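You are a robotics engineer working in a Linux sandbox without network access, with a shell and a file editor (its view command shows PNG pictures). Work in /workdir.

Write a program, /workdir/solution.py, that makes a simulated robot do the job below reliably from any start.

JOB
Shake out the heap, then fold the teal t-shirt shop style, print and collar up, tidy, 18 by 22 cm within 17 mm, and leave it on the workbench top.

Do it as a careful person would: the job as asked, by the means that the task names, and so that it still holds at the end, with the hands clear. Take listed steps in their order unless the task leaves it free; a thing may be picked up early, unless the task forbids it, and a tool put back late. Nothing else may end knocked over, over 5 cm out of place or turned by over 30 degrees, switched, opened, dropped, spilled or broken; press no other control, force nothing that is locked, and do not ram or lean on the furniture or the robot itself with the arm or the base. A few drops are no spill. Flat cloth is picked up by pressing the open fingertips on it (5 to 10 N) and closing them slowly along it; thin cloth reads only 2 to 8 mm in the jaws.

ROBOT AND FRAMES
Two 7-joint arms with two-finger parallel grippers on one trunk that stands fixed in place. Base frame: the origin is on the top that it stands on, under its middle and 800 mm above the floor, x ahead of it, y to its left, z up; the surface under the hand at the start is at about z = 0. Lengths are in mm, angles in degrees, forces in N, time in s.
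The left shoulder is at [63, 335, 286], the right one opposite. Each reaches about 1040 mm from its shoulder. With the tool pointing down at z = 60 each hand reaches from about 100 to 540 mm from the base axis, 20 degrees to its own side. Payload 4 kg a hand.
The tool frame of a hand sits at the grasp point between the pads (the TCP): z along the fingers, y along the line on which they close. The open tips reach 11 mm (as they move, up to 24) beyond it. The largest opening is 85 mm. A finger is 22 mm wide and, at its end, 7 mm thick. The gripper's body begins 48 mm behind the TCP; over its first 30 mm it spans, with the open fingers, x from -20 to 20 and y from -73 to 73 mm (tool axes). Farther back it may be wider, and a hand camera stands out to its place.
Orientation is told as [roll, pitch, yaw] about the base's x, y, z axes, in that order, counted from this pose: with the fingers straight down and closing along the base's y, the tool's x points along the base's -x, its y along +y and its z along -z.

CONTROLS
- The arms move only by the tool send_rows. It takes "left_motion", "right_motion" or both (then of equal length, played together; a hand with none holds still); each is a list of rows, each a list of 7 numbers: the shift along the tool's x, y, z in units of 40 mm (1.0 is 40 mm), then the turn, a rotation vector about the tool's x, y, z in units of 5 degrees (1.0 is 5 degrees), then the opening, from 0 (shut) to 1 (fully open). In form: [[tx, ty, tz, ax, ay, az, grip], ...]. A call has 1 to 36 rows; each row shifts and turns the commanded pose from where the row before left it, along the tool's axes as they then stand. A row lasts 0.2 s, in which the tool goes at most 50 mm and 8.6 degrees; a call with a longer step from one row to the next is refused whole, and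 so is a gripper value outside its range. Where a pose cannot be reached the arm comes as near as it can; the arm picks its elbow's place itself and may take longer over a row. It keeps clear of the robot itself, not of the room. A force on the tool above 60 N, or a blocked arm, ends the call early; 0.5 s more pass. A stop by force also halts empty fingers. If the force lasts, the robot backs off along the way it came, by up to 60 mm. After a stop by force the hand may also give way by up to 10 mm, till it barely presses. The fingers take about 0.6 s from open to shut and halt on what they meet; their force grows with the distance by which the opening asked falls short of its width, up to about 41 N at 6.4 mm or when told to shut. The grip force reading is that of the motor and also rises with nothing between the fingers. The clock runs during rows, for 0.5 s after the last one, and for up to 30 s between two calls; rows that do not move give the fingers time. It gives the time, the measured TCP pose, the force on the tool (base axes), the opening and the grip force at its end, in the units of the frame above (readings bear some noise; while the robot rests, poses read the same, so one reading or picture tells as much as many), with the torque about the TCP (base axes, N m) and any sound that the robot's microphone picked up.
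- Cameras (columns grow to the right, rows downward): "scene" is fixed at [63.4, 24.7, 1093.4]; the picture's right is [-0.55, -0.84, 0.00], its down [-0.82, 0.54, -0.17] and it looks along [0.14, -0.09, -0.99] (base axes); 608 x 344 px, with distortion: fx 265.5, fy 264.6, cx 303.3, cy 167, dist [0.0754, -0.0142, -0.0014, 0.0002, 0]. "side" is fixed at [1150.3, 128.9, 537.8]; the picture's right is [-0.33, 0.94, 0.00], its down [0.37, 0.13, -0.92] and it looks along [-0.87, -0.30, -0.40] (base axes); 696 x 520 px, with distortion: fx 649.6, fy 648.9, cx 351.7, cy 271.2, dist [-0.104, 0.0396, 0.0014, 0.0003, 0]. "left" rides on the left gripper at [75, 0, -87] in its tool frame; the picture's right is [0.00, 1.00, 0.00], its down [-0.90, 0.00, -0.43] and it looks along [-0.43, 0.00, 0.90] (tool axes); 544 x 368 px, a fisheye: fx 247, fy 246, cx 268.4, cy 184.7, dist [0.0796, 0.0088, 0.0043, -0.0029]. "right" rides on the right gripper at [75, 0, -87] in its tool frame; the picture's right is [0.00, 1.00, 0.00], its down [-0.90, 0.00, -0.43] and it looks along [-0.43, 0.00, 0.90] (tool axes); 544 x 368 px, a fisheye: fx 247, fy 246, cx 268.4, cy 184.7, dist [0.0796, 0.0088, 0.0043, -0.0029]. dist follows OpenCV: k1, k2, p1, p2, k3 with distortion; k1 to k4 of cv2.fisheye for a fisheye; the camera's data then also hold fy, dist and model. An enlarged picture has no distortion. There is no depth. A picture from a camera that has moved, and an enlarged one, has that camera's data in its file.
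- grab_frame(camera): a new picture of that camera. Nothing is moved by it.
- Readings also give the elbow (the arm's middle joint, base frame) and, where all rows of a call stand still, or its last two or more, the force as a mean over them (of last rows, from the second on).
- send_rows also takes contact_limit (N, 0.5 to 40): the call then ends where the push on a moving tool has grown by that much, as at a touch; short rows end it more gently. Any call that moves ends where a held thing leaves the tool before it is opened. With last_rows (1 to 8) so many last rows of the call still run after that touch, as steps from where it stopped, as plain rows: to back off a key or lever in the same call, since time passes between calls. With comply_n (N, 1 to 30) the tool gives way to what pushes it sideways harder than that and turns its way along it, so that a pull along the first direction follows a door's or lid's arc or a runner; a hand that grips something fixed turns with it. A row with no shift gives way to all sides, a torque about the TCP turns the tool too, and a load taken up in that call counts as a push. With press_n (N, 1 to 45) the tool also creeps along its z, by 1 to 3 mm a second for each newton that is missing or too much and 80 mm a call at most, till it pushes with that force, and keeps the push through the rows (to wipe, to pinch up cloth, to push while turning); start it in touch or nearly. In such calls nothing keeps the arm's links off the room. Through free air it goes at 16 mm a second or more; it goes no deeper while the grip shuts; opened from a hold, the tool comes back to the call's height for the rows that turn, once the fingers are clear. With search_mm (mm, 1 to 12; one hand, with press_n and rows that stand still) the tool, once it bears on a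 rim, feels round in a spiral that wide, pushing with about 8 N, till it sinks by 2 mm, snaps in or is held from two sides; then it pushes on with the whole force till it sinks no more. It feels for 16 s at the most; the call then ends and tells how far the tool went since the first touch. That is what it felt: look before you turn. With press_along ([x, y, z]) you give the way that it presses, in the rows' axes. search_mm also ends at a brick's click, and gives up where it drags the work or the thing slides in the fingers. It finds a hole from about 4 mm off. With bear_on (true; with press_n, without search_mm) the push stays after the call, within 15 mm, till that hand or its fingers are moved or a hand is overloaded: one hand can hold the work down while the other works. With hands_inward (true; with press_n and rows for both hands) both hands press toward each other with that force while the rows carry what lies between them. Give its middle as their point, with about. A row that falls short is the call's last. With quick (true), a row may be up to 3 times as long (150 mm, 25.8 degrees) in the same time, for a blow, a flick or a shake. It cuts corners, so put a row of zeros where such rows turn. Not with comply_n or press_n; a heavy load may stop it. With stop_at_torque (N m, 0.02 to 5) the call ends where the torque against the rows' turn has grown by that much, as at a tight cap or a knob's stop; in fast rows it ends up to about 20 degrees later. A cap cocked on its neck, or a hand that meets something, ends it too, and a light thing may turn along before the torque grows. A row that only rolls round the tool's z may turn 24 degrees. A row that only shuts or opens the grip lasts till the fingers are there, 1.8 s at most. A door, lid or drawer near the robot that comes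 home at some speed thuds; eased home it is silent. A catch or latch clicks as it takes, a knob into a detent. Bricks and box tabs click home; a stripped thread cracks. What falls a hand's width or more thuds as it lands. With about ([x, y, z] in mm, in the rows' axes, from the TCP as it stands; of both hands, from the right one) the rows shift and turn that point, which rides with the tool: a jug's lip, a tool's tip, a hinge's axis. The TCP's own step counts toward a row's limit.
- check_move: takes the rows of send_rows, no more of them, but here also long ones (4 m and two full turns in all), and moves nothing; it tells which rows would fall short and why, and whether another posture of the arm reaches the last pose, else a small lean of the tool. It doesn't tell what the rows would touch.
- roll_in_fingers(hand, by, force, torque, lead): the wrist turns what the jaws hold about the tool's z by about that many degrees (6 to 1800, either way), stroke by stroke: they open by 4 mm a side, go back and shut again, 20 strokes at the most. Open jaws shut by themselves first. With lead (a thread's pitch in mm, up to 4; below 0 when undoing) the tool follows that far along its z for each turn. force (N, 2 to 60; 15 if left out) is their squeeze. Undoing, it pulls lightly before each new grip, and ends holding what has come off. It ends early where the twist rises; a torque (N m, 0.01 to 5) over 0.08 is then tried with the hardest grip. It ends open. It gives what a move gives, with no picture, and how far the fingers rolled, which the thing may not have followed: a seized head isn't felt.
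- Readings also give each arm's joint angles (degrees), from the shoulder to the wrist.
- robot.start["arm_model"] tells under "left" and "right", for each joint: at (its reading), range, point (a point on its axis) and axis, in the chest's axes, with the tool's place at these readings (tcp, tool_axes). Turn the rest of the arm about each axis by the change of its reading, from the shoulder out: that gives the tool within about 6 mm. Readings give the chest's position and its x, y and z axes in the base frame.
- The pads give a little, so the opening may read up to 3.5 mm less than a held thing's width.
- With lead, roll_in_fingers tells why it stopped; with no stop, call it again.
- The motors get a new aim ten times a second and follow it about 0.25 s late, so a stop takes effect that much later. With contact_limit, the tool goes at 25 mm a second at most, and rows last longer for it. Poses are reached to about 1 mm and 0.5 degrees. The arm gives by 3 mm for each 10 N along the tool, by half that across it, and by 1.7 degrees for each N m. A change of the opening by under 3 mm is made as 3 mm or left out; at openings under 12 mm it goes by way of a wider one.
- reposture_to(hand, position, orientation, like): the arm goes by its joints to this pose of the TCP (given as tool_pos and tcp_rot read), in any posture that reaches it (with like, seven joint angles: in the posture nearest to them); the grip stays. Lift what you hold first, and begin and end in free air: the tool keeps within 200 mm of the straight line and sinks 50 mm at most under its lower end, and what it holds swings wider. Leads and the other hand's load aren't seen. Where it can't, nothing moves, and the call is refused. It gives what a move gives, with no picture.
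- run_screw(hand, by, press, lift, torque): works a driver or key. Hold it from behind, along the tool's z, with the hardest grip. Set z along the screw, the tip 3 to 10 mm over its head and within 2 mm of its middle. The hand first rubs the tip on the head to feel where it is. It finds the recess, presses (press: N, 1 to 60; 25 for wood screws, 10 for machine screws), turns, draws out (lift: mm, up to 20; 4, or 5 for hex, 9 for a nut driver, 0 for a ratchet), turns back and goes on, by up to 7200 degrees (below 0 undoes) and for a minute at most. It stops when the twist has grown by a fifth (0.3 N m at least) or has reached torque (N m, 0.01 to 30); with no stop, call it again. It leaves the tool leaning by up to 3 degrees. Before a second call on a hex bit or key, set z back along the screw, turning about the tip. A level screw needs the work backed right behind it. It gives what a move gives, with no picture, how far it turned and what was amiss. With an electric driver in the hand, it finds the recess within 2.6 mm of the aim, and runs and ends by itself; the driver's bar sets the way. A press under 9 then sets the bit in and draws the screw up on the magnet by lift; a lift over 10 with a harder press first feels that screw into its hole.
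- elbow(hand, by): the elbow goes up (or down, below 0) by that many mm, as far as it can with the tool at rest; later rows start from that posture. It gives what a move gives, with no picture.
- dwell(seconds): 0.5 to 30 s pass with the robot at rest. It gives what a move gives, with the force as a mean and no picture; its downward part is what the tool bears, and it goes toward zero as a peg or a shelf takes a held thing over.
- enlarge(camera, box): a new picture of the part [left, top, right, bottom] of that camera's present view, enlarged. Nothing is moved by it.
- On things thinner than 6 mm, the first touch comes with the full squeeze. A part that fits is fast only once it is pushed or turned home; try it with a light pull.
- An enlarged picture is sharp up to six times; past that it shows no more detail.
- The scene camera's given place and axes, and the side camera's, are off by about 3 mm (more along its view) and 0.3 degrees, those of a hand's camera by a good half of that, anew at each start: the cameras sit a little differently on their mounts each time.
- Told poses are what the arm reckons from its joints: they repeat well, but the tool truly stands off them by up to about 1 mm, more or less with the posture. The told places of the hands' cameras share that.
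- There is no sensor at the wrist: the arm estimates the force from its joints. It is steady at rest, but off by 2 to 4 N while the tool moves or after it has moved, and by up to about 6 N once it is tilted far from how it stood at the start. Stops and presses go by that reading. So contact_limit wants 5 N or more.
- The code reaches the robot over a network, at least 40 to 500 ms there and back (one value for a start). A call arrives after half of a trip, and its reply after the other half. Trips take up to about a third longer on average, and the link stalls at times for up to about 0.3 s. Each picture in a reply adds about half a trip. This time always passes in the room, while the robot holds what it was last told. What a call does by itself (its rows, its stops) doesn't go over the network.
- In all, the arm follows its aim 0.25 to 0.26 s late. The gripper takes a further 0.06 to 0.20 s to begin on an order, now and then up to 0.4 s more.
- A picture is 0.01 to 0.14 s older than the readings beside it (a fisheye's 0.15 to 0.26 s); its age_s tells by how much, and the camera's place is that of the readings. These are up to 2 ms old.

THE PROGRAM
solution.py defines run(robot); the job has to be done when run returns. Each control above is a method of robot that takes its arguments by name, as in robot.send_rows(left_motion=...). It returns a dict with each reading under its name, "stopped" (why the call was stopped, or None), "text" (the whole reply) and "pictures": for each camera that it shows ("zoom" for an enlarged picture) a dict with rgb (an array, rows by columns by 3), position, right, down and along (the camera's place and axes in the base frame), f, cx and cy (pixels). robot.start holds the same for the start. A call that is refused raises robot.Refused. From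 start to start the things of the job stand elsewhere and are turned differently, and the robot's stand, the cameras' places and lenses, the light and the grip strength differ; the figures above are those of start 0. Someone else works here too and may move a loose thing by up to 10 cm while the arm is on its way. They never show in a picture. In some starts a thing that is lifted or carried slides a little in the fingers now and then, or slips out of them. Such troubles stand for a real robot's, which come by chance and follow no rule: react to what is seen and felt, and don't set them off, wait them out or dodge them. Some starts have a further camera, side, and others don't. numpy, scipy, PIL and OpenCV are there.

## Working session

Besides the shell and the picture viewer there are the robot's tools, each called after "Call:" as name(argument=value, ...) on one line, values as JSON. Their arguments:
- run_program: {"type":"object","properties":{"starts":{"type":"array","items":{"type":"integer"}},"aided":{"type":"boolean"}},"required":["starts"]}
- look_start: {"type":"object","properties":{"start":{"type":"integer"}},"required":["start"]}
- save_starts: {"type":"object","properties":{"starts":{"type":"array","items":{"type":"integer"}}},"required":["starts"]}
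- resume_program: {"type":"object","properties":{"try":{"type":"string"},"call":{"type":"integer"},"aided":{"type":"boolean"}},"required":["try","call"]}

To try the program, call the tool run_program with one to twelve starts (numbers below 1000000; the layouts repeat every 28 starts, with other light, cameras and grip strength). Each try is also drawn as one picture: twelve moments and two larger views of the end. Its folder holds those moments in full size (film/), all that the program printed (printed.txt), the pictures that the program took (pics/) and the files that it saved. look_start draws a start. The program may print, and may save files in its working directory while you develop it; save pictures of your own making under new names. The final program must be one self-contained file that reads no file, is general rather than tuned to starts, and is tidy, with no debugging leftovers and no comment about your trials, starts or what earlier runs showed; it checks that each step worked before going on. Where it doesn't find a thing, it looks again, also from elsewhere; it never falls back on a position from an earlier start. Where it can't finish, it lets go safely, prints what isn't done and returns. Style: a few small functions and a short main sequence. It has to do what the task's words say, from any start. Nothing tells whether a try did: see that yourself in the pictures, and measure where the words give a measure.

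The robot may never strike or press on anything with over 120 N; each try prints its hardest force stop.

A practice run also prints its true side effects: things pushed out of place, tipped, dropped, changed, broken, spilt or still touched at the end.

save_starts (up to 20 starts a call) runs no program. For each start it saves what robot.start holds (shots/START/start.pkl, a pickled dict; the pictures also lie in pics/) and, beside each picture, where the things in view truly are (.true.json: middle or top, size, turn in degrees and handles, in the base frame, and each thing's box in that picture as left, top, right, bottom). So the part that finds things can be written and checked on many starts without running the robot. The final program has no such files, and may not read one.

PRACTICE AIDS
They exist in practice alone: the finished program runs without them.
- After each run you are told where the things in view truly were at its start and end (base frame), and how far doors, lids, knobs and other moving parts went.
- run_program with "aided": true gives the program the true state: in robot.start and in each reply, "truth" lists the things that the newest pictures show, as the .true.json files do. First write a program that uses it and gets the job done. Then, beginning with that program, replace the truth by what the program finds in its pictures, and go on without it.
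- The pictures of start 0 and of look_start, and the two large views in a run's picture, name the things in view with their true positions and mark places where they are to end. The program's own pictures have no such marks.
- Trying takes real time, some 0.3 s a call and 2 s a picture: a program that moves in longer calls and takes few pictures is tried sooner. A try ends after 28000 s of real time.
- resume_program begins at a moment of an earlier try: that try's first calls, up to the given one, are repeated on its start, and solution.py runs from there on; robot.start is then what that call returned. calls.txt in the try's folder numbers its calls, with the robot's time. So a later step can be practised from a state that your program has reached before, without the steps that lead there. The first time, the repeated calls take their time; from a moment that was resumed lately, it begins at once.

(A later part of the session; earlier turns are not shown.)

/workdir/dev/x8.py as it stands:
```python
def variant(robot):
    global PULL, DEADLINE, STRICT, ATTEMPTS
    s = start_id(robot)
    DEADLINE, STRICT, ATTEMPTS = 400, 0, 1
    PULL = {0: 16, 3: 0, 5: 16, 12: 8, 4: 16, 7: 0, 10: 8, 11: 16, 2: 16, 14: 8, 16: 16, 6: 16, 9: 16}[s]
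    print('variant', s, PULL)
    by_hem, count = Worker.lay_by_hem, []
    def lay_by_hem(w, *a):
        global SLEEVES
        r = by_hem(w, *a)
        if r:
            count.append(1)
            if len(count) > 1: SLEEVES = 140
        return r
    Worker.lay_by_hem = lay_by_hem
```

Call:
run_program(starts=[0,3,5,12,4,7,10,11,2,14,16,6], aided=true)

```text
start 0: the program ran to its end; ended at 361 s after 111 calls; force stops 0; side effects: none; picture: runs/012_start0/film.png
truly, at the start (base frame, mm): workbench top top [11.0, -46.0, 0.0], turned 135.0 degrees; teal t-shirt middle [549.0, -244.0, 32.0], its own corners (two of the hem, then the upper outer ends) [[594.0, -179.0, 1.0], [555.0, -241.0, 1.0], [440.0, -222.0, 1.0], [643.0, -248.0, 1.0]], the middle of its top edge [479.0, -296.0, 5.0], 21% lying open; test block middle [527.0, -520.0, 34.0], turned 123.0 degrees; short bolt middle [425.0, -623.0, 70.0], turned 143.0 degrees; bench scale tare button middle [646.0, -588.0, 19.0], slid to -0.0 (shut 0.0, open 2.0); test block middle [435.0, -640.0, 34.0], turned 143.0 degrees; bench scale middle [624.0, -688.0, 9.0], turned 135.0 degrees
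truly, at the end (base frame, mm): workbench top top [11.0, -46.0, 0.0], turned 135.0 degrees; teal t-shirt middle [360.0, -312.0, 13.0], its own corners (two of the hem, then the upper outer ends) [[419.0, -369.0, 8.0], [334.0, -399.0, 13.0], [368.0, -343.0, 10.0], [442.0, -296.0, 9.0]], the middle of its top edge [409.0, -418.0, 2.0], 28% lying open; sash bolt middle [192.0, -790.0, 236.0], slid to -0.0 (shut 0.0, open 22.0); short bolt middle [425.0, -623.0, 70.0], turned 143.0 degrees; sash lever middle [213.0, -806.0, 117.0], turned to -0.0 degrees (shut 0.0, open 80.0)
truly, parts that move: bench scale tare button slides from 0 (shut) to 2 (open) mm: -0 at the start, -0 to -0 on the way, -0 at the end; sash bolt slides from 0 (shut) to 22 (open) mm: -0 at the start, -0 to -0 on the way, -0 at the end; sash lever turns from 0 (shut) to 80 (open) degrees: -0 at the start, -0 to -0 on the way, -0 at the end; gauge slider slides from 0 (shut) to 130 (open) mm: 0 at the start, 0 to 0 on the way, 0 at the end; vise release button slides from 0 (shut) to 6 (open) mm: -0 at the start, -0 to -0 on the way, -0 at the end; vise jaw slides from 0 (shut) to 97 (open) mm: 61.6 at the start, 61.6 to 61.6 on the way, 61.6 at the end; vise handle turns from 0 (shut) to 360 (open) degrees: 0 at the start, 0 to 0 on the way, 0 at the end
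variant 0 16
Folded to 182 by 224 mm. True

start 3: the program ran to its end; ended at 348 s after 111 calls; force stops 0; side effects: none; picture: runs/012_start3/film.png
truly, at the start (base frame, mm): workbench top top [11.0, -46.0, 0.0], turned 135.0 degrees; teal t-shirt middle [582.0, -325.0, 32.0], its own corners (two of the hem, then the upper outer ends) [[654.0, -291.0, 1.0], [589.0, -326.0, 1.0], [499.0, -252.0, 1.0], [662.0, -376.0, 1.0]], the middle of its top edge [495.0, -335.0, 5.0], 21% lying open; test block middle [527.0, -520.0, 34.0], turned 123.0 degrees; short bolt middle [425.0, -623.0, 70.0], turned 143.0 degrees; bench scale tare button middle [646.0, -588.0, 19.0], slid to -0.0 (shut 0.0, open 2.0); test block middle [435.0, -640.0, 34.0], turned 143.0 degrees; bench scale middle [624.0, -688.0, 9.0], turned 135.0 degrees
truly, at the end (base frame, mm): workbench top top [11.0, -46.0, 0.0], turned 135.0 degrees; teal t-shirt middle [409.0, -251.0, 14.0], its own corners (two of the hem, then the upper outer ends) [[486.0, -298.0, 10.0], [427.0, -328.0, 13.0], [378.0, -279.0, 12.0], [488.0, -233.0, 10.0]], the middle of its top edge [471.0, -350.0, 2.0], 27% lying open; short bolt middle [425.0, -623.0, 70.0], turned 143.0 degrees; test block middle [527.0, -520.0, 34.0], turned 123.0 degrees
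truly, parts that move: bench scale tare button slides from 0 (shut) to 2 (open) mm: -0 at the start, -0 to -0 on the way, -0 at the end; vise release button slides from 0 (shut) to 6 (open) mm: -0 at the start, -0 to -0 on the way, -0 at the end; vise jaw slides from 0 (shut) to 97 (open) mm: 61.6 at the start, 61.6 to 61.6 on the way, 61.6 at the end; vise handle turns from 0 (shut) to 360 (open) degrees: 0 at the start, 0 to 0 on the way, 0 at the end; sash lever turns from 0 (shut) to 80 (open) degrees: -0 at the start, -0 to -0 on the way, -0 at the end; sash bolt slides from 0 (shut) to 22 (open) mm: -0 at the start, -0 to -0 on the way, -0 at the end; gauge slider slides from 0 (shut) to 130 (open) mm: 0 at the start, 0 to 0 on the way, 0 at the end
variant 3 0
Folded to 180 by 219 mm. False

start 5: the program ran to its end; ended at 350 s after 113 calls; force stops 0; side effects: none; picture: runs/012_start5/film.png
truly, at the start (base frame, mm): workbench top top [11.0, -46.0, 0.0], turned 135.0 degrees; teal t-shirt middle [586.0, -296.0, 32.0], its own corners (two of the hem, then the upper outer ends) [[633.0, -232.0, 1.0], [593.0, -293.0, 1.0], [478.0, -271.0, 1.0], [680.0, -303.0, 1.0]], the middle of its top edge [514.0, -346.0, 5.0], 21% lying open; test block middle [527.0, -520.0, 34.0], turned 123.0 degrees; short bolt middle [425.0, -623.0, 70.0], turned 143.0 degrees; test block middle [435.0, -640.0, 34.0], turned 143.0 degrees; bench scale tare button middle [646.0, -588.0, 19.0], slid to -0.0 (shut 0.0, open 2.0); bench scale middle [624.0, -688.0, 9.0], turned 135.0 degrees; sash bolt middle [192.0, -790.0, 236.0], slid to -0.0 (shut 0.0, open 22.0)
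truly, at the end (base frame, mm): workbench top top [11.0, -46.0, 0.0], turned 135.0 degrees; teal t-shirt middle [421.0, -262.0, 14.0], its own corners (two of the hem, then the upper outer ends) [[488.0, -317.0, 10.0], [427.0, -355.0, 6.0], [351.0, -278.0, 9.0], [485.0, -256.0, 19.0]], the middle of its top edge [468.0, -366.0, 2.0], 27% lying open; short bolt middle [425.0, -623.0, 70.0], turned 143.0 degrees; sash bolt middle [192.0, -790.0, 236.0], slid to -0.0 (shut 0.0, open 22.0); test block middle [527.0, -520.0, 34.0], turned 123.0 degrees; test block middle [435.0, -640.0, 34.0], turned 143.0 degrees
truly, parts that move: bench scale tare button slides from 0 (shut) to 2 (open) mm: -0 at the start, -0 to -0 on the way, -0 at the end; sash bolt slides from 0 (shut) to 22 (open) mm: -0 at the start, -0 to -0 on the way, -0 at the end; vise release button slides from 0 (shut) to 6 (open) mm: -0 at the start, -0 to -0 on the way, -0 at the end; vise jaw slides from 0 (shut) to 97 (open) mm: 61.6 at the start, 61.6 to 61.6 on the way, 61.6 at the end; vise handle turns from 0 (shut) to 360 (open) degrees: 0 at the start, 0 to 0 on the way, 0 at the end; sash lever turns from 0 (shut) to 80 (open) degrees: -0 at the start, -0 to -0 on the way, -0 at the end; gauge slider slides from 0 (shut) to 130 (open) mm: 0 at the start, 0 to 0 on the way, 0 at the end
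variant 5 16
Folded to 178 by 220 mm. True

start 12: the program ran to its end; ended at 345 s after 113 calls; force stops 0; side effects: none; picture: runs/012_start12/film.png
truly, at the start (base frame, mm): workbench top top [11.0, -46.0, 0.0], turned 135.0 degrees; teal t-shirt middle [614.0, -310.0, 32.0], its own corners (two of the hem, then the upper outer ends) [[669.0, -253.0, 1.0], [621.0, -308.0, 1.0], [511.0, -270.0, 1.0], [706.0, -330.0, 1.0]], the middle of its top edge [536.0, -350.0, 5.0], 21% lying open; test block middle [527.0, -520.0, 34.0], turned 123.0 degrees; short bolt middle [425.0, -623.0, 70.0], turned 143.0 degrees; test block middle [435.0, -640.0, 34.0], turned 143.0 degrees; bench scale tare button middle [646.0, -588.0, 19.0], slid to -0.0 (shut 0.0, open 2.0); bench scale middle [624.0, -688.0, 9.0], turned 135.0 degrees
truly, at the end (base frame, mm): workbench top top [11.0, -46.0, 0.0], turned 135.0 degrees; teal t-shirt middle [396.0, -310.0, 13.0], its own corners (two of the hem, then the upper outer ends) [[468.0, -349.0, 9.0], [390.0, -373.0, 11.0], [434.0, -317.0, 13.0], [416.0, -326.0, 17.0]], the middle of its top edge [439.0, -416.0, 2.0], 29% lying open; sash bolt middle [192.0, -790.0, 236.0], slid to -0.0 (shut 0.0, open 22.0); short bolt middle [425.0, -623.0, 70.0], turned 143.0 degrees; test block middle [435.0, -640.0, 34.0], turned 143.0 degrees
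truly, parts that move: bench scale tare button slides from 0 (shut) to 2 (open) mm: -0 at the start, -0 to -0 on the way, -0 at the end; vise release button slides from 0 (shut) to 6 (open) mm: -0 at the start, -0 to -0 on the way, -0 at the end; sash bolt slides from 0 (shut) to 22 (open) mm: -0 at the start, -0 to -0 on the way, -0 at the end; sash lever turns from 0 (shut) to 80 (open) degrees: -0 at the start, -0 to -0 on the way, -0 at the end; vise jaw slides from 0 (shut) to 97 (open) mm: 61.6 at the start, 61.6 to 61.6 on the way, 61.6 at the end; vise handle turns from 0 (shut) to 360 (open) degrees: 0 at the start, 0 to 0 on the way, 0 at the end; gauge slider slides from 0 (shut) to 130 (open) mm: 0 at the start, 0 to 0 on the way, 0 at the end
variant 12 8
Folded to 186 by 234 mm. True

start 4: the program ran to its end; ended at 430 s after 138 calls; force stops 0; side effects: none; picture: runs/012_start4/film.png
truly, at the start (base frame, mm): workbench top top [-60.0, 25.0, 0.0], turned 135.0 degrees; teal t-shirt middle [496.0, -242.0, 32.0], its own corners (two of the hem, then the upper outer ends) [[540.0, -176.0, 1.0], [502.0, -239.0, 1.0], [387.0, -222.0, 1.0], [590.0, -244.0, 1.0]], the middle of its top edge [427.0, -296.0, 5.0], 20% lying open; test block middle [456.0, -449.0, 34.0], turned 123.0 degrees; short bolt middle [355.0, -553.0, 70.0], turned 143.0 degrees; bench scale tare button middle [576.0, -518.0, 19.0], slid to -0.0 (shut 0.0, open 2.0); test block middle [364.0, -569.0, 34.0], turned 143.0 degrees; bench scale middle [554.0, -617.0, 9.0], turned 135.0 degrees
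truly, at the end (base frame, mm): workbench top top [-60.0, 25.0, 0.0], turned 135.0 degrees; teal t-shirt middle [259.0, -233.0, 6.0], its own corners (two of the hem, then the upper outer ends) [[333.0, 12.0, 15.0], [521.0, -233.0, 5.0], [311.0, -476.0, 16.0], [51.0, -116.0, 24.0]], the middle of its top edge [210.0, -264.0, 2.0], 76% lying open; short bolt middle [355.0, -553.0, 70.0], turned 143.0 degrees; test block middle [456.0, -449.0, 34.0], turned 123.0 degrees
truly, parts that move: bench scale tare button slides from 0 (shut) to 2 (open) mm: -0 at the start, -0 to -0 on the way, -0 at the end; sash bolt slides from 0 (shut) to 22 (open) mm: -0 at the start, -0 to -0 on the way, -0 at the end; gauge slider slides from 0 (shut) to 130 (open) mm: 0 at the start, 0 to 0 on the way, 0 at the end; sash lever turns from 0 (shut) to 80 (open) degrees: -0 at the start, -0 to -0 on the way, -0 at the end; vise release button slides from 0 (shut) to 6 (open) mm: -0 at the start, -0 to -0 on the way, -0 at the end; vise jaw slides from 0 (shut) to 97 (open) mm: 61.6 at the start, 61.6 to 61.6 on the way, 61.6 at the end; vise handle turns from 0 (shut) to 360 (open) degrees: 0 at the start, 0 to 0 on the way, 0 at the end
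variant 4 16
Not done: the shirt does not lie flat

start 7: the program ran to its end; ended at 559 s after 166 calls; force stops 0; side effects: none; picture: runs/012_start7/film.png
truly, at the start (base frame, mm): workbench top top [-60.0, 25.0, 0.0], turned 135.0 degrees; teal t-shirt middle [511.0, -254.0, 32.0], its own corners (two of the hem, then the upper outer ends) [[557.0, -189.0, 1.0], [518.0, -250.0, 1.0], [403.0, -230.0, 1.0], [605.0, -259.0, 1.0]], the middle of its top edge [440.0, -304.0, 5.0], 21% lying open; test block middle [456.0, -449.0, 34.0], turned 123.0 degrees; short bolt middle [355.0, -553.0, 70.0], turned 143.0 degrees; bench scale tare button middle [576.0, -518.0, 19.0], slid to -0.0 (shut 0.0, open 2.0); test block middle [364.0, -569.0, 34.0], turned 143.0 degrees; bench scale middle [554.0, -617.0, 9.0], turned 135.0 degrees
truly, at the end (base frame, mm): workbench top top [-60.0, 25.0, 0.0], turned 135.0 degrees; teal t-shirt middle [248.0, -57.0, 15.0], its own corners (two of the hem, then the upper outer ends) [[158.0, -15.0, 9.0], [216.0, 20.0, 7.0], [279.0, -6.0, 15.0], [229.0, -120.0, 17.0]], the middle of its top edge [160.0, 11.0, 2.0], 26% lying open; test block middle [456.0, -449.0, 34.0], turned 123.0 degrees; short bolt middle [355.0, -553.0, 70.0], turned 143.0 degrees
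truly, parts that move: bench scale tare button slides from 0 (shut) to 2 (open) mm: -0 at the start, -0 to -0 on the way, -0 at the end; sash bolt slides from 0 (shut) to 22 (open) mm: -0 at the start, -0 to -0 on the way, -0 at the end; gauge slider slides from 0 (shut) to 130 (open) mm: 0 at the start, 0 to 0 on the way, 0 at the end; sash lever turns from 0 (shut) to 80 (open) degrees: -0 at the start, -0 to -0 on the way, -0 at the end; vise release button slides from 0 (shut) to 6 (open) mm: -0 at the start, -0 to -0 on the way, -0 at the end; vise jaw slides from 0 (shut) to 97 (open) mm: 61.6 at the start, 61.6 to 61.6 on the way, 61.6 at the end; vise handle turns from 0 (shut) to 360 (open) degrees: 0 at the start, 0 to 0 on the way, 0 at the end
variant 7 0
Folded to 182 by 208 mm. False

start 10: the program ran to its end; ended at 581 s after 176 calls; force stops 0; side effects: none; picture: runs/012_start10/film.png
truly, at the start (base frame, mm): workbench top top [-60.0, 25.0, 0.0], turned 135.0 degrees; teal t-shirt middle [481.0, -174.0, 32.0], its own corners (two of the hem, then the upper outer ends) [[521.0, -105.0, 1.0], [487.0, -170.0, 1.0], [371.0, -160.0, 1.0], [575.0, -170.0, 1.0]], the middle of its top edge [415.0, -231.0, 5.0], 21% lying open; test block middle [456.0, -449.0, 34.0], turned 123.0 degrees; short bolt middle [355.0, -553.0, 70.0], turned 143.0 degrees; bench scale tare button middle [576.0, -518.0, 19.0], slid to -0.0 (shut 0.0, open 2.0); test block middle [364.0, -569.0, 34.0], turned 143.0 degrees; bench scale middle [554.0, -617.0, 9.0], turned 135.0 degrees
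truly, at the end (base frame, mm): workbench top top [-60.0, 25.0, 0.0], turned 135.0 degrees; teal t-shirt middle [280.0, -25.0, 16.0], its own corners (two of the hem, then the upper outer ends) [[197.0, 28.0, 14.0], [256.0, 66.0, 10.0], [295.0, 24.0, 14.0], [286.0, -46.0, 15.0]], the middle of its top edge [190.0, 43.0, 12.0], 26% lying open
truly, parts that move: bench scale tare button slides from 0 (shut) to 2 (open) mm: -0 at the start, -0 to -0 on the way, -0 at the end; sash bolt slides from 0 (shut) to 22 (open) mm: -0 at the start, -0 to -0 on the way, -0 at the end; sash lever turns from 0 (shut) to 80 (open) degrees: -0 at the start, -0 to -0 on the way, -0 at the end; gauge slider slides from 0 (shut) to 130 (open) mm: 0 at the start, 0 to 0 on the way, 0 at the end; vise release button slides from 0 (shut) to 6 (open) mm: -0 at the start, -0 to -0 on the way, -0 at the end; vise jaw slides from 0 (shut) to 97 (open) mm: 61.6 at the start, 61.6 to 61.6 on the way, 61.6 at the end; vise handle turns from 0 (shut) to 360 (open) degrees: 0 at the start, 0 to 0 on the way, 0 at the end
variant 10 8
Starting a fold over: the fingers closed on nothing
Starting a fold over: the fingers closed on nothing
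Starting a fold over: stopped in row 6 (left hand): the held thing left the tool; the commanded pose i
Folded to 180 by 215 mm. True

start 11: the program ran to its end; ended at 453 s after 133 calls; force stops 0; side effects: none; picture: runs/012_start11/film.png
truly, at the start (base frame, mm): workbench top top [-60.0, 25.0, 0.0], turned 135.0 degrees; teal t-shirt middle [519.0, -224.0, 32.0], its own corners (two of the hem, then the upper outer ends) [[582.0, -175.0, 1.0], [527.0, -223.0, 1.0], [422.0, -171.0, 1.0], [608.0, -256.0, 1.0]], the middle of its top edge [437.0, -253.0, 5.0], 21% lying open; test block middle [456.0, -449.0, 34.0], turned 123.0 degrees; bench scale tare button middle [576.0, -518.0, 19.0], slid to -0.0 (shut 0.0, open 2.0); short bolt middle [355.0, -553.0, 70.0], turned 143.0 degrees; test block middle [364.0, -569.0, 34.0], turned 143.0 degrees; bench scale middle [554.0, -617.0, 9.0], turned 135.0 degrees
truly, at the end (base frame, mm): workbench top top [-60.0, 25.0, 0.0], turned 135.0 degrees; teal t-shirt middle [283.0, -33.0, 14.0], its own corners (two of the hem, then the upper outer ends) [[207.0, 22.0, 13.0], [267.0, 61.0, 11.0], [311.0, 17.0, 16.0], [253.0, -110.0, 10.0]], the middle of its top edge [196.0, 35.0, 3.0], 27% lying open
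truly, parts that move: bench scale tare button slides from 0 (shut) to 2 (open) mm: -0 at the start, -0 to -0 on the way, -0 at the end; sash bolt slides from 0 (shut) to 22 (open) mm: -0 at the start, -0 to -0 on the way, -0 at the end; gauge slider slides from 0 (shut) to 130 (open) mm: 0 at the start, 0 to 0 on the way, 0 at the end; sash lever turns from 0 (shut) to 80 (open) degrees: -0 at the start, -0 to -0 on the way, -0 at the end; vise release button slides from 0 (shut) to 6 (open) mm: -0 at the start, -0 to -0 on the way, -0 at the end; vise jaw slides from 0 (shut) to 97 (open) mm: 61.6 at the start, 61.6 to 61.6 on the way, 61.6 at the end; vise handle turns from 0 (shut) to 360 (open) degrees: 0 at the start, 0 to 0 on the way, 0 at the end
variant 11 16
Folded to 177 by 215 mm. False

start 2: the program ran to its end; ended at 459 s after 142 calls; force stops 0; side effects: none; picture: runs/012_start2/film.png
truly, at the start (base frame, mm): workbench top top [378.0, 414.0, 0.0], turned 45.0 degrees; teal t-shirt middle [123.0, -67.0, 32.0], its own corners (two of the hem, then the upper outer ends) [[180.0, -122.0, 1.0], [125.0, -74.0, 1.0], [162.0, 36.0, 1.0], [104.0, -160.0, 1.0]], the middle of its top edge [83.0, 10.0, 5.0], 21% lying open; parts bin middle [339.0, 596.0, 38.0], turned 43.0 degrees; vise release button middle [182.0, 557.0, 48.0], slid to -0.0 (shut 0.0, open 6.0)
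truly, at the end (base frame, mm): workbench top top [378.0, 414.0, 0.0], turned 45.0 degrees; teal t-shirt middle [413.0, 314.0, 14.0], its own corners (two of the hem, then the upper outer ends) [[421.0, 404.0, 15.0], [482.0, 373.0, 12.0], [470.0, 309.0, 19.0], [324.0, 318.0, 11.0]], the middle of its top edge [460.0, 417.0, 2.0], 27% lying open; parts bin middle [339.0, 596.0, 38.0], turned 43.0 degrees; vise handle middle [227.0, 671.0, 47.0], turned to 0.0 degrees (shut 0.0, open 360.0); vise release button middle [182.0, 557.0, 48.0], slid to -0.0 (shut 0.0, open 6.0)
truly, parts that move: vise release button slides from 0 (shut) to 6 (open) mm: -0 at the start, -0 to -0 on the way, -0 at the end; bench scale tare button slides from 0 (shut) to 2 (open) mm: -0 at the start, -0 to -0 on the way, -0 at the end; vise jaw slides from 0 (shut) to 97 (open) mm: 61.6 at the start, 61.6 to 61.6 on the way, 61.6 at the end; vise handle turns from 0 (shut) to 360 (open) degrees: 0 at the start, 0 to 0 on the way, 0 at the end; sash bolt slides from 0 (shut) to 22 (open) mm: -0 at the start, -0 to -0 on the way, -0 at the end; sash lever turns from 0 (shut) to 80 (open) degrees: -0 at the start, -0 to -0 on the way, -0 at the end
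variant 2 16
Starting a fold over: the fingers closed on nothing
Starting a fold over: the fingers closed on nothing
Folded to 189 by 220 mm. True

start 14: the program ran to its end; ended at 344 s after 114 calls; force stops 0; side effects: none; picture: runs/012_start14/film.png
truly, at the start (base frame, mm): workbench top top [378.0, 414.0, 0.0], turned 45.0 degrees; teal t-shirt middle [164.0, -96.0, 32.0], its own corners (two of the hem, then the upper outer ends) [[199.0, -167.0, 1.0], [164.0, -103.0, 1.0], [236.0, -12.0, 1.0], [115.0, -176.0, 1.0]], the middle of its top edge [152.0, -9.0, 5.0], 21% lying open; parts bin middle [339.0, 596.0, 38.0], turned 43.0 degrees; vise release button middle [182.0, 557.0, 48.0], slid to -0.0 (shut 0.0, open 6.0); vise handle middle [227.0, 671.0, 47.0], turned to 0.0 degrees (shut 0.0, open 360.0); long bolt middle [86.0, 517.0, 89.0], turned 45.0 degrees; vise jaw middle [99.0, 543.0, 33.0], slid to 61.6 (shut 0.0, open 97.0); test block middle [68.0, 510.0, 43.0], turned 45.0 degrees
truly, at the end (base frame, mm): workbench top top [378.0, 414.0, 0.0], turned 45.0 degrees; teal t-shirt middle [355.0, 307.0, 15.0], its own corners (two of the hem, then the upper outer ends) [[347.0, 404.0, 8.0], [403.0, 380.0, 16.0], [365.0, 266.0, 12.0], [399.0, 306.0, 29.0]], the middle of its top edge [411.0, 404.0, 3.0], 27% lying open; long bolt middle [86.0, 517.0, 89.0], turned 45.0 degrees; vise release button middle [182.0, 557.0, 48.0], slid to -0.0 (shut 0.0, open 6.0); vise handle middle [227.0, 671.0, 47.0], turned to 0.0 degrees (shut 0.0, open 360.0); parts bin middle [339.0, 596.0, 38.0], turned 43.0 degrees
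truly, parts that move: vise release button slides from 0 (shut) to 6 (open) mm: -0 at the start, -0 to -0 on the way, -0 at the end; vise handle turns from 0 (shut) to 360 (open) degrees: 0 at the start, 0 to 0 on the way, 0 at the end; vise jaw slides from 0 (shut) to 97 (open) mm: 61.6 at the start, 61.6 to 61.6 on the way, 61.6 at the end; bench scale tare button slides from 0 (shut) to 2 (open) mm: -0 at the start, -0 to -0 on the way, -0 at the end; sash bolt slides from 0 (shut) to 22 (open) mm: -0 at the start, -0 to -0 on the way, -0 at the end; sash lever turns from 0 (shut) to 80 (open) degrees: -0 at the start, -0 to -0 on the way, -0 at the end
variant 14 8
Folded to 178 by 212 mm. False

start 16: the program ran to its end; ended at 433 s after 133 calls; force stops 0; side effects: none; picture: runs/012_start16/film.png
truly, at the start (base frame, mm): workbench top top [187.0, 11.0, 0.0], turned -135.0 degrees; teal t-shirt middle [368.0, 545.0, 32.0], its own corners (two of the hem, then the upper outer ends) [[307.0, 596.0, 1.0], [365.0, 552.0, 1.0], [336.0, 439.0, 1.0], [380.0, 639.0, 1.0]], the middle of its top edge [413.0, 471.0, 5.0], 21% lying open; long bolt middle [480.0, -93.0, 89.0], turned -135.0 degrees; vise release button middle [384.0, -133.0, 48.0], slid to -0.0 (shut 0.0, open 6.0); test block middle [498.0, -86.0, 43.0], turned -135.0 degrees; vise jaw middle [467.0, -119.0, 33.0], slid to 61.6 (shut 0.0, open 97.0); parts bin middle [227.0, -172.0, 38.0], turned -137.0 degrees; vise handle middle [338.0, -247.0, 47.0], turned to 0.0 degrees (shut 0.0, open 360.0); test block middle [661.0, 527.0, 34.0], turned -147.0 degrees; bench scale tare button middle [730.0, 646.0, 19.0], slid to -0.0 (shut 0.0, open 2.0); short bolt middle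 [765.0, 426.0, 70.0], turned -127.0 degrees
truly, at the end (base frame, mm): workbench top top [187.0, 11.0, 0.0], turned -135.0 degrees; teal t-shirt middle [366.0, 409.0, 14.0], its own corners (two of the hem, then the upper outer ends) [[344.0, 500.0, 12.0], [418.0, 468.0, 10.0], [442.0, 409.0, 16.0], [305.0, 445.0, 10.0]], the middle of its top edge [373.0, 522.0, 2.0], 27% lying open
truly, parts that move: vise release button slides from 0 (shut) to 6 (open) mm: -0 at the start, -0 to -0 on the way, -0 at the end; vise jaw slides from 0 (shut) to 97 (open) mm: 61.6 at the start, 61.6 to 61.6 on the way, 61.6 at the end; vise handle turns from 0 (shut) to 360 (open) degrees: 0 at the start, 0 to 0 on the way, 0 at the end; bench scale tare button slides from 0 (shut) to 2 (open) mm: -0 at the start, -0 to -0 on the way, -0 at the end; sash bolt slides from 0 (shut) to 22 (open) mm: -0 at the start, -0 to -0 on the way, -0 at the end; sash lever turns from 0 (shut) to 80 (open) degrees: -0 at the start, -0 to -0 on the way, -0 at the end
variant 16 16
Folded to 179 by 221 mm. True

start 6: the program ran to its end; ended at 461 s after 146 calls; force stops 0; side effects: none; picture: runs/012_start6/film.png
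truly, at the start (base frame, mm): workbench top top [275.0, 240.0, 0.0], turned -90.0 degrees; teal t-shirt middle [77.0, 850.0, 32.0], its own corners (two of the hem, then the upper outer ends) [[-2.0, 856.0, 1.0], [71.0, 854.0, 1.0], [113.0, 745.0, 1.0], [34.0, 934.0, 1.0]], the middle of its top edge [157.0, 815.0, 5.0], 21% lying open; parts bin middle [432.0, 139.0, 38.0], turned -92.0 degrees; long bolt middle [555.0, 374.0, 89.0], turned -90.0 degrees; test block middle [563.0, 391.0, 43.0], turned -90.0 degrees; vise handle middle [564.0, 164.0, 47.0], turned to 0.0 degrees (shut 0.0, open 360.0); vise jaw middle [564.0, 346.0, 33.0], slid to 61.6 (shut 0.0, open 97.0); vise release button middle [516.0, 277.0, 48.0], slid to -0.0 (shut 0.0, open 6.0); sash bolt middle [673.0, 894.0, 236.0], slid to -0.0 (shut 0.0, open 22.0); parts bin middle [364.0, -340.0, 38.0], turned -90.0 degrees; short bolt middle [390.0, 942.0, 70.0], turned -82.0 degrees; medium bolt middle [352.0, -326.0, 8.0], turned -8.0 degrees
truly, at the end (base frame, mm): workbench top top [275.0, 240.0, 0.0], turned -90.0 degrees; teal t-shirt middle [207.0, 525.0, 12.0], its own corners (two of the hem, then the upper outer ends) [[246.0, 594.0, 4.0], [130.0, 599.0, 1.0], [163.0, 725.0, 5.0], [359.0, 315.0, 18.0]], the middle of its top edge [222.0, 521.0, 26.0], 44% lying open
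truly, parts that move: vise handle turns from 0 (shut) to 360 (open) degrees: 0 at the start, 0 to 0 on the way, 0 at the end; vise jaw slides from 0 (shut) to 97 (open) mm: 61.6 at the start, 61.6 to 61.6 on the way, 61.6 at the end; vise release button slides from 0 (shut) to 6 (open) mm: -0 at the start, -0 to -0 on the way, -0 at the end; sash bolt slides from 0 (shut) to 22 (open) mm: -0 at the start, -0 to -0 on the way, -0 at the end; bench scale tare button slides from 0 (shut) to 2 (open) mm: -0 at the start, -0 to -0 on the way, -0 at the end; sash lever turns from 0 (shut) to 80 (open) degrees: -0 at the start, -0 to -0 on the way, -0 at the end
variant 6 16
Not done: the shirt does not lie flat
```

```bash
cd /workdir; mkdir -p dev/old12; cp dev/{motion,vision,shirt,paths,plan,act,main}.py dev/old12/; grep -c leant runs/012_*/log.txt | tr '\n' ' '; rm -f v/a.png; python3 dev/close.py 5 160 012_start0:-1:-100 012_start3:-1:-100 012_start5:-1:-100 012_start12:-1:-100 012_start7:-1:-100 012_start10:-1:-100 012_start11:-1:-100 012_start2:-1:-100 012_start14:-1:-100 012_start16:-1:-100; grep -h 'made 3' runs/012_start{0,3,5,12,7,10,11,2,14,16}/log.txt | cut -c1-150
```

```text
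runs/012_start0/log.txt:0 runs/012_start10/log.txt:0 runs/012_start11/log.txt:0 runs/012_start12/log.txt:0 runs/012_start14/log.txt:0 runs/012_start16/log.txt:0 runs/012_start2/log.txt:0 runs/012_start3/log.txt:0 runs/012_start4/log.txt:0 runs/012_start5/log.txt:0 runs/012_start6/log.txt:0 runs/012_start7/log.txt:0 NOTE #110 t=357.8 rect [182. 224.] made 3 low [ -91. -211.] high [91. 13.] fill 0.93 print 7500 frame [ 320. -232.   25.]
NOTE #110 t=344.4 rect [180. 219.] made 3 low [ -90. -206.] high [90. 13.] fill 0.83 print 6068 frame [ 365. -184.   33.]
NOTE #112 t=347.4 rect [178. 220.] made 3 low [ -89. -207.] high [89. 13.] fill 0.92 print 7488 frame [ 374. -191.   30.]
NOTE #112 t=341.7 rect [186. 234.] made 3 low [ -93. -221.] high [93. 13.] fill 0.90 print 7488 frame [ 358. -227.   26.]
NOTE #165 t=556.5 rect [182. 208.] made 3 low [ -91. -195.] high [91. 13.] fill 0.69 print 484 frame [ 303. -114.  224.]
NOTE #175 t=578.6 rect [180. 215.] made 3 low [ -90. -202.] high [90. 13.] fill 0.86 print 5772 frame [340. -84. 225.]
NOTE #132 t=450.4 rect [177. 215.] made 3 low [ -89. -202.] high [89. 13.] fill 0.83 print 4884 frame [344. -93. 223.]
NOTE #140 t=455.8 rect [189. 220.] made 3 low [ -94. -207.] high [94. 13.] fill 0.85 print 5492 frame [376. 237. 156.]
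NOTE #113 t=341.7 rect [178. 212.] made 3 low [ -89. -199.] high [89. 13.] fill 0.69 print 0 frame [318. 229. 159.]
NOTE #132 t=429.0 rect [179. 221.] made 3 low [ -90. -208.] high [90. 13.] fill 0.90 print 7076 frame [357. 323. 172.]
```

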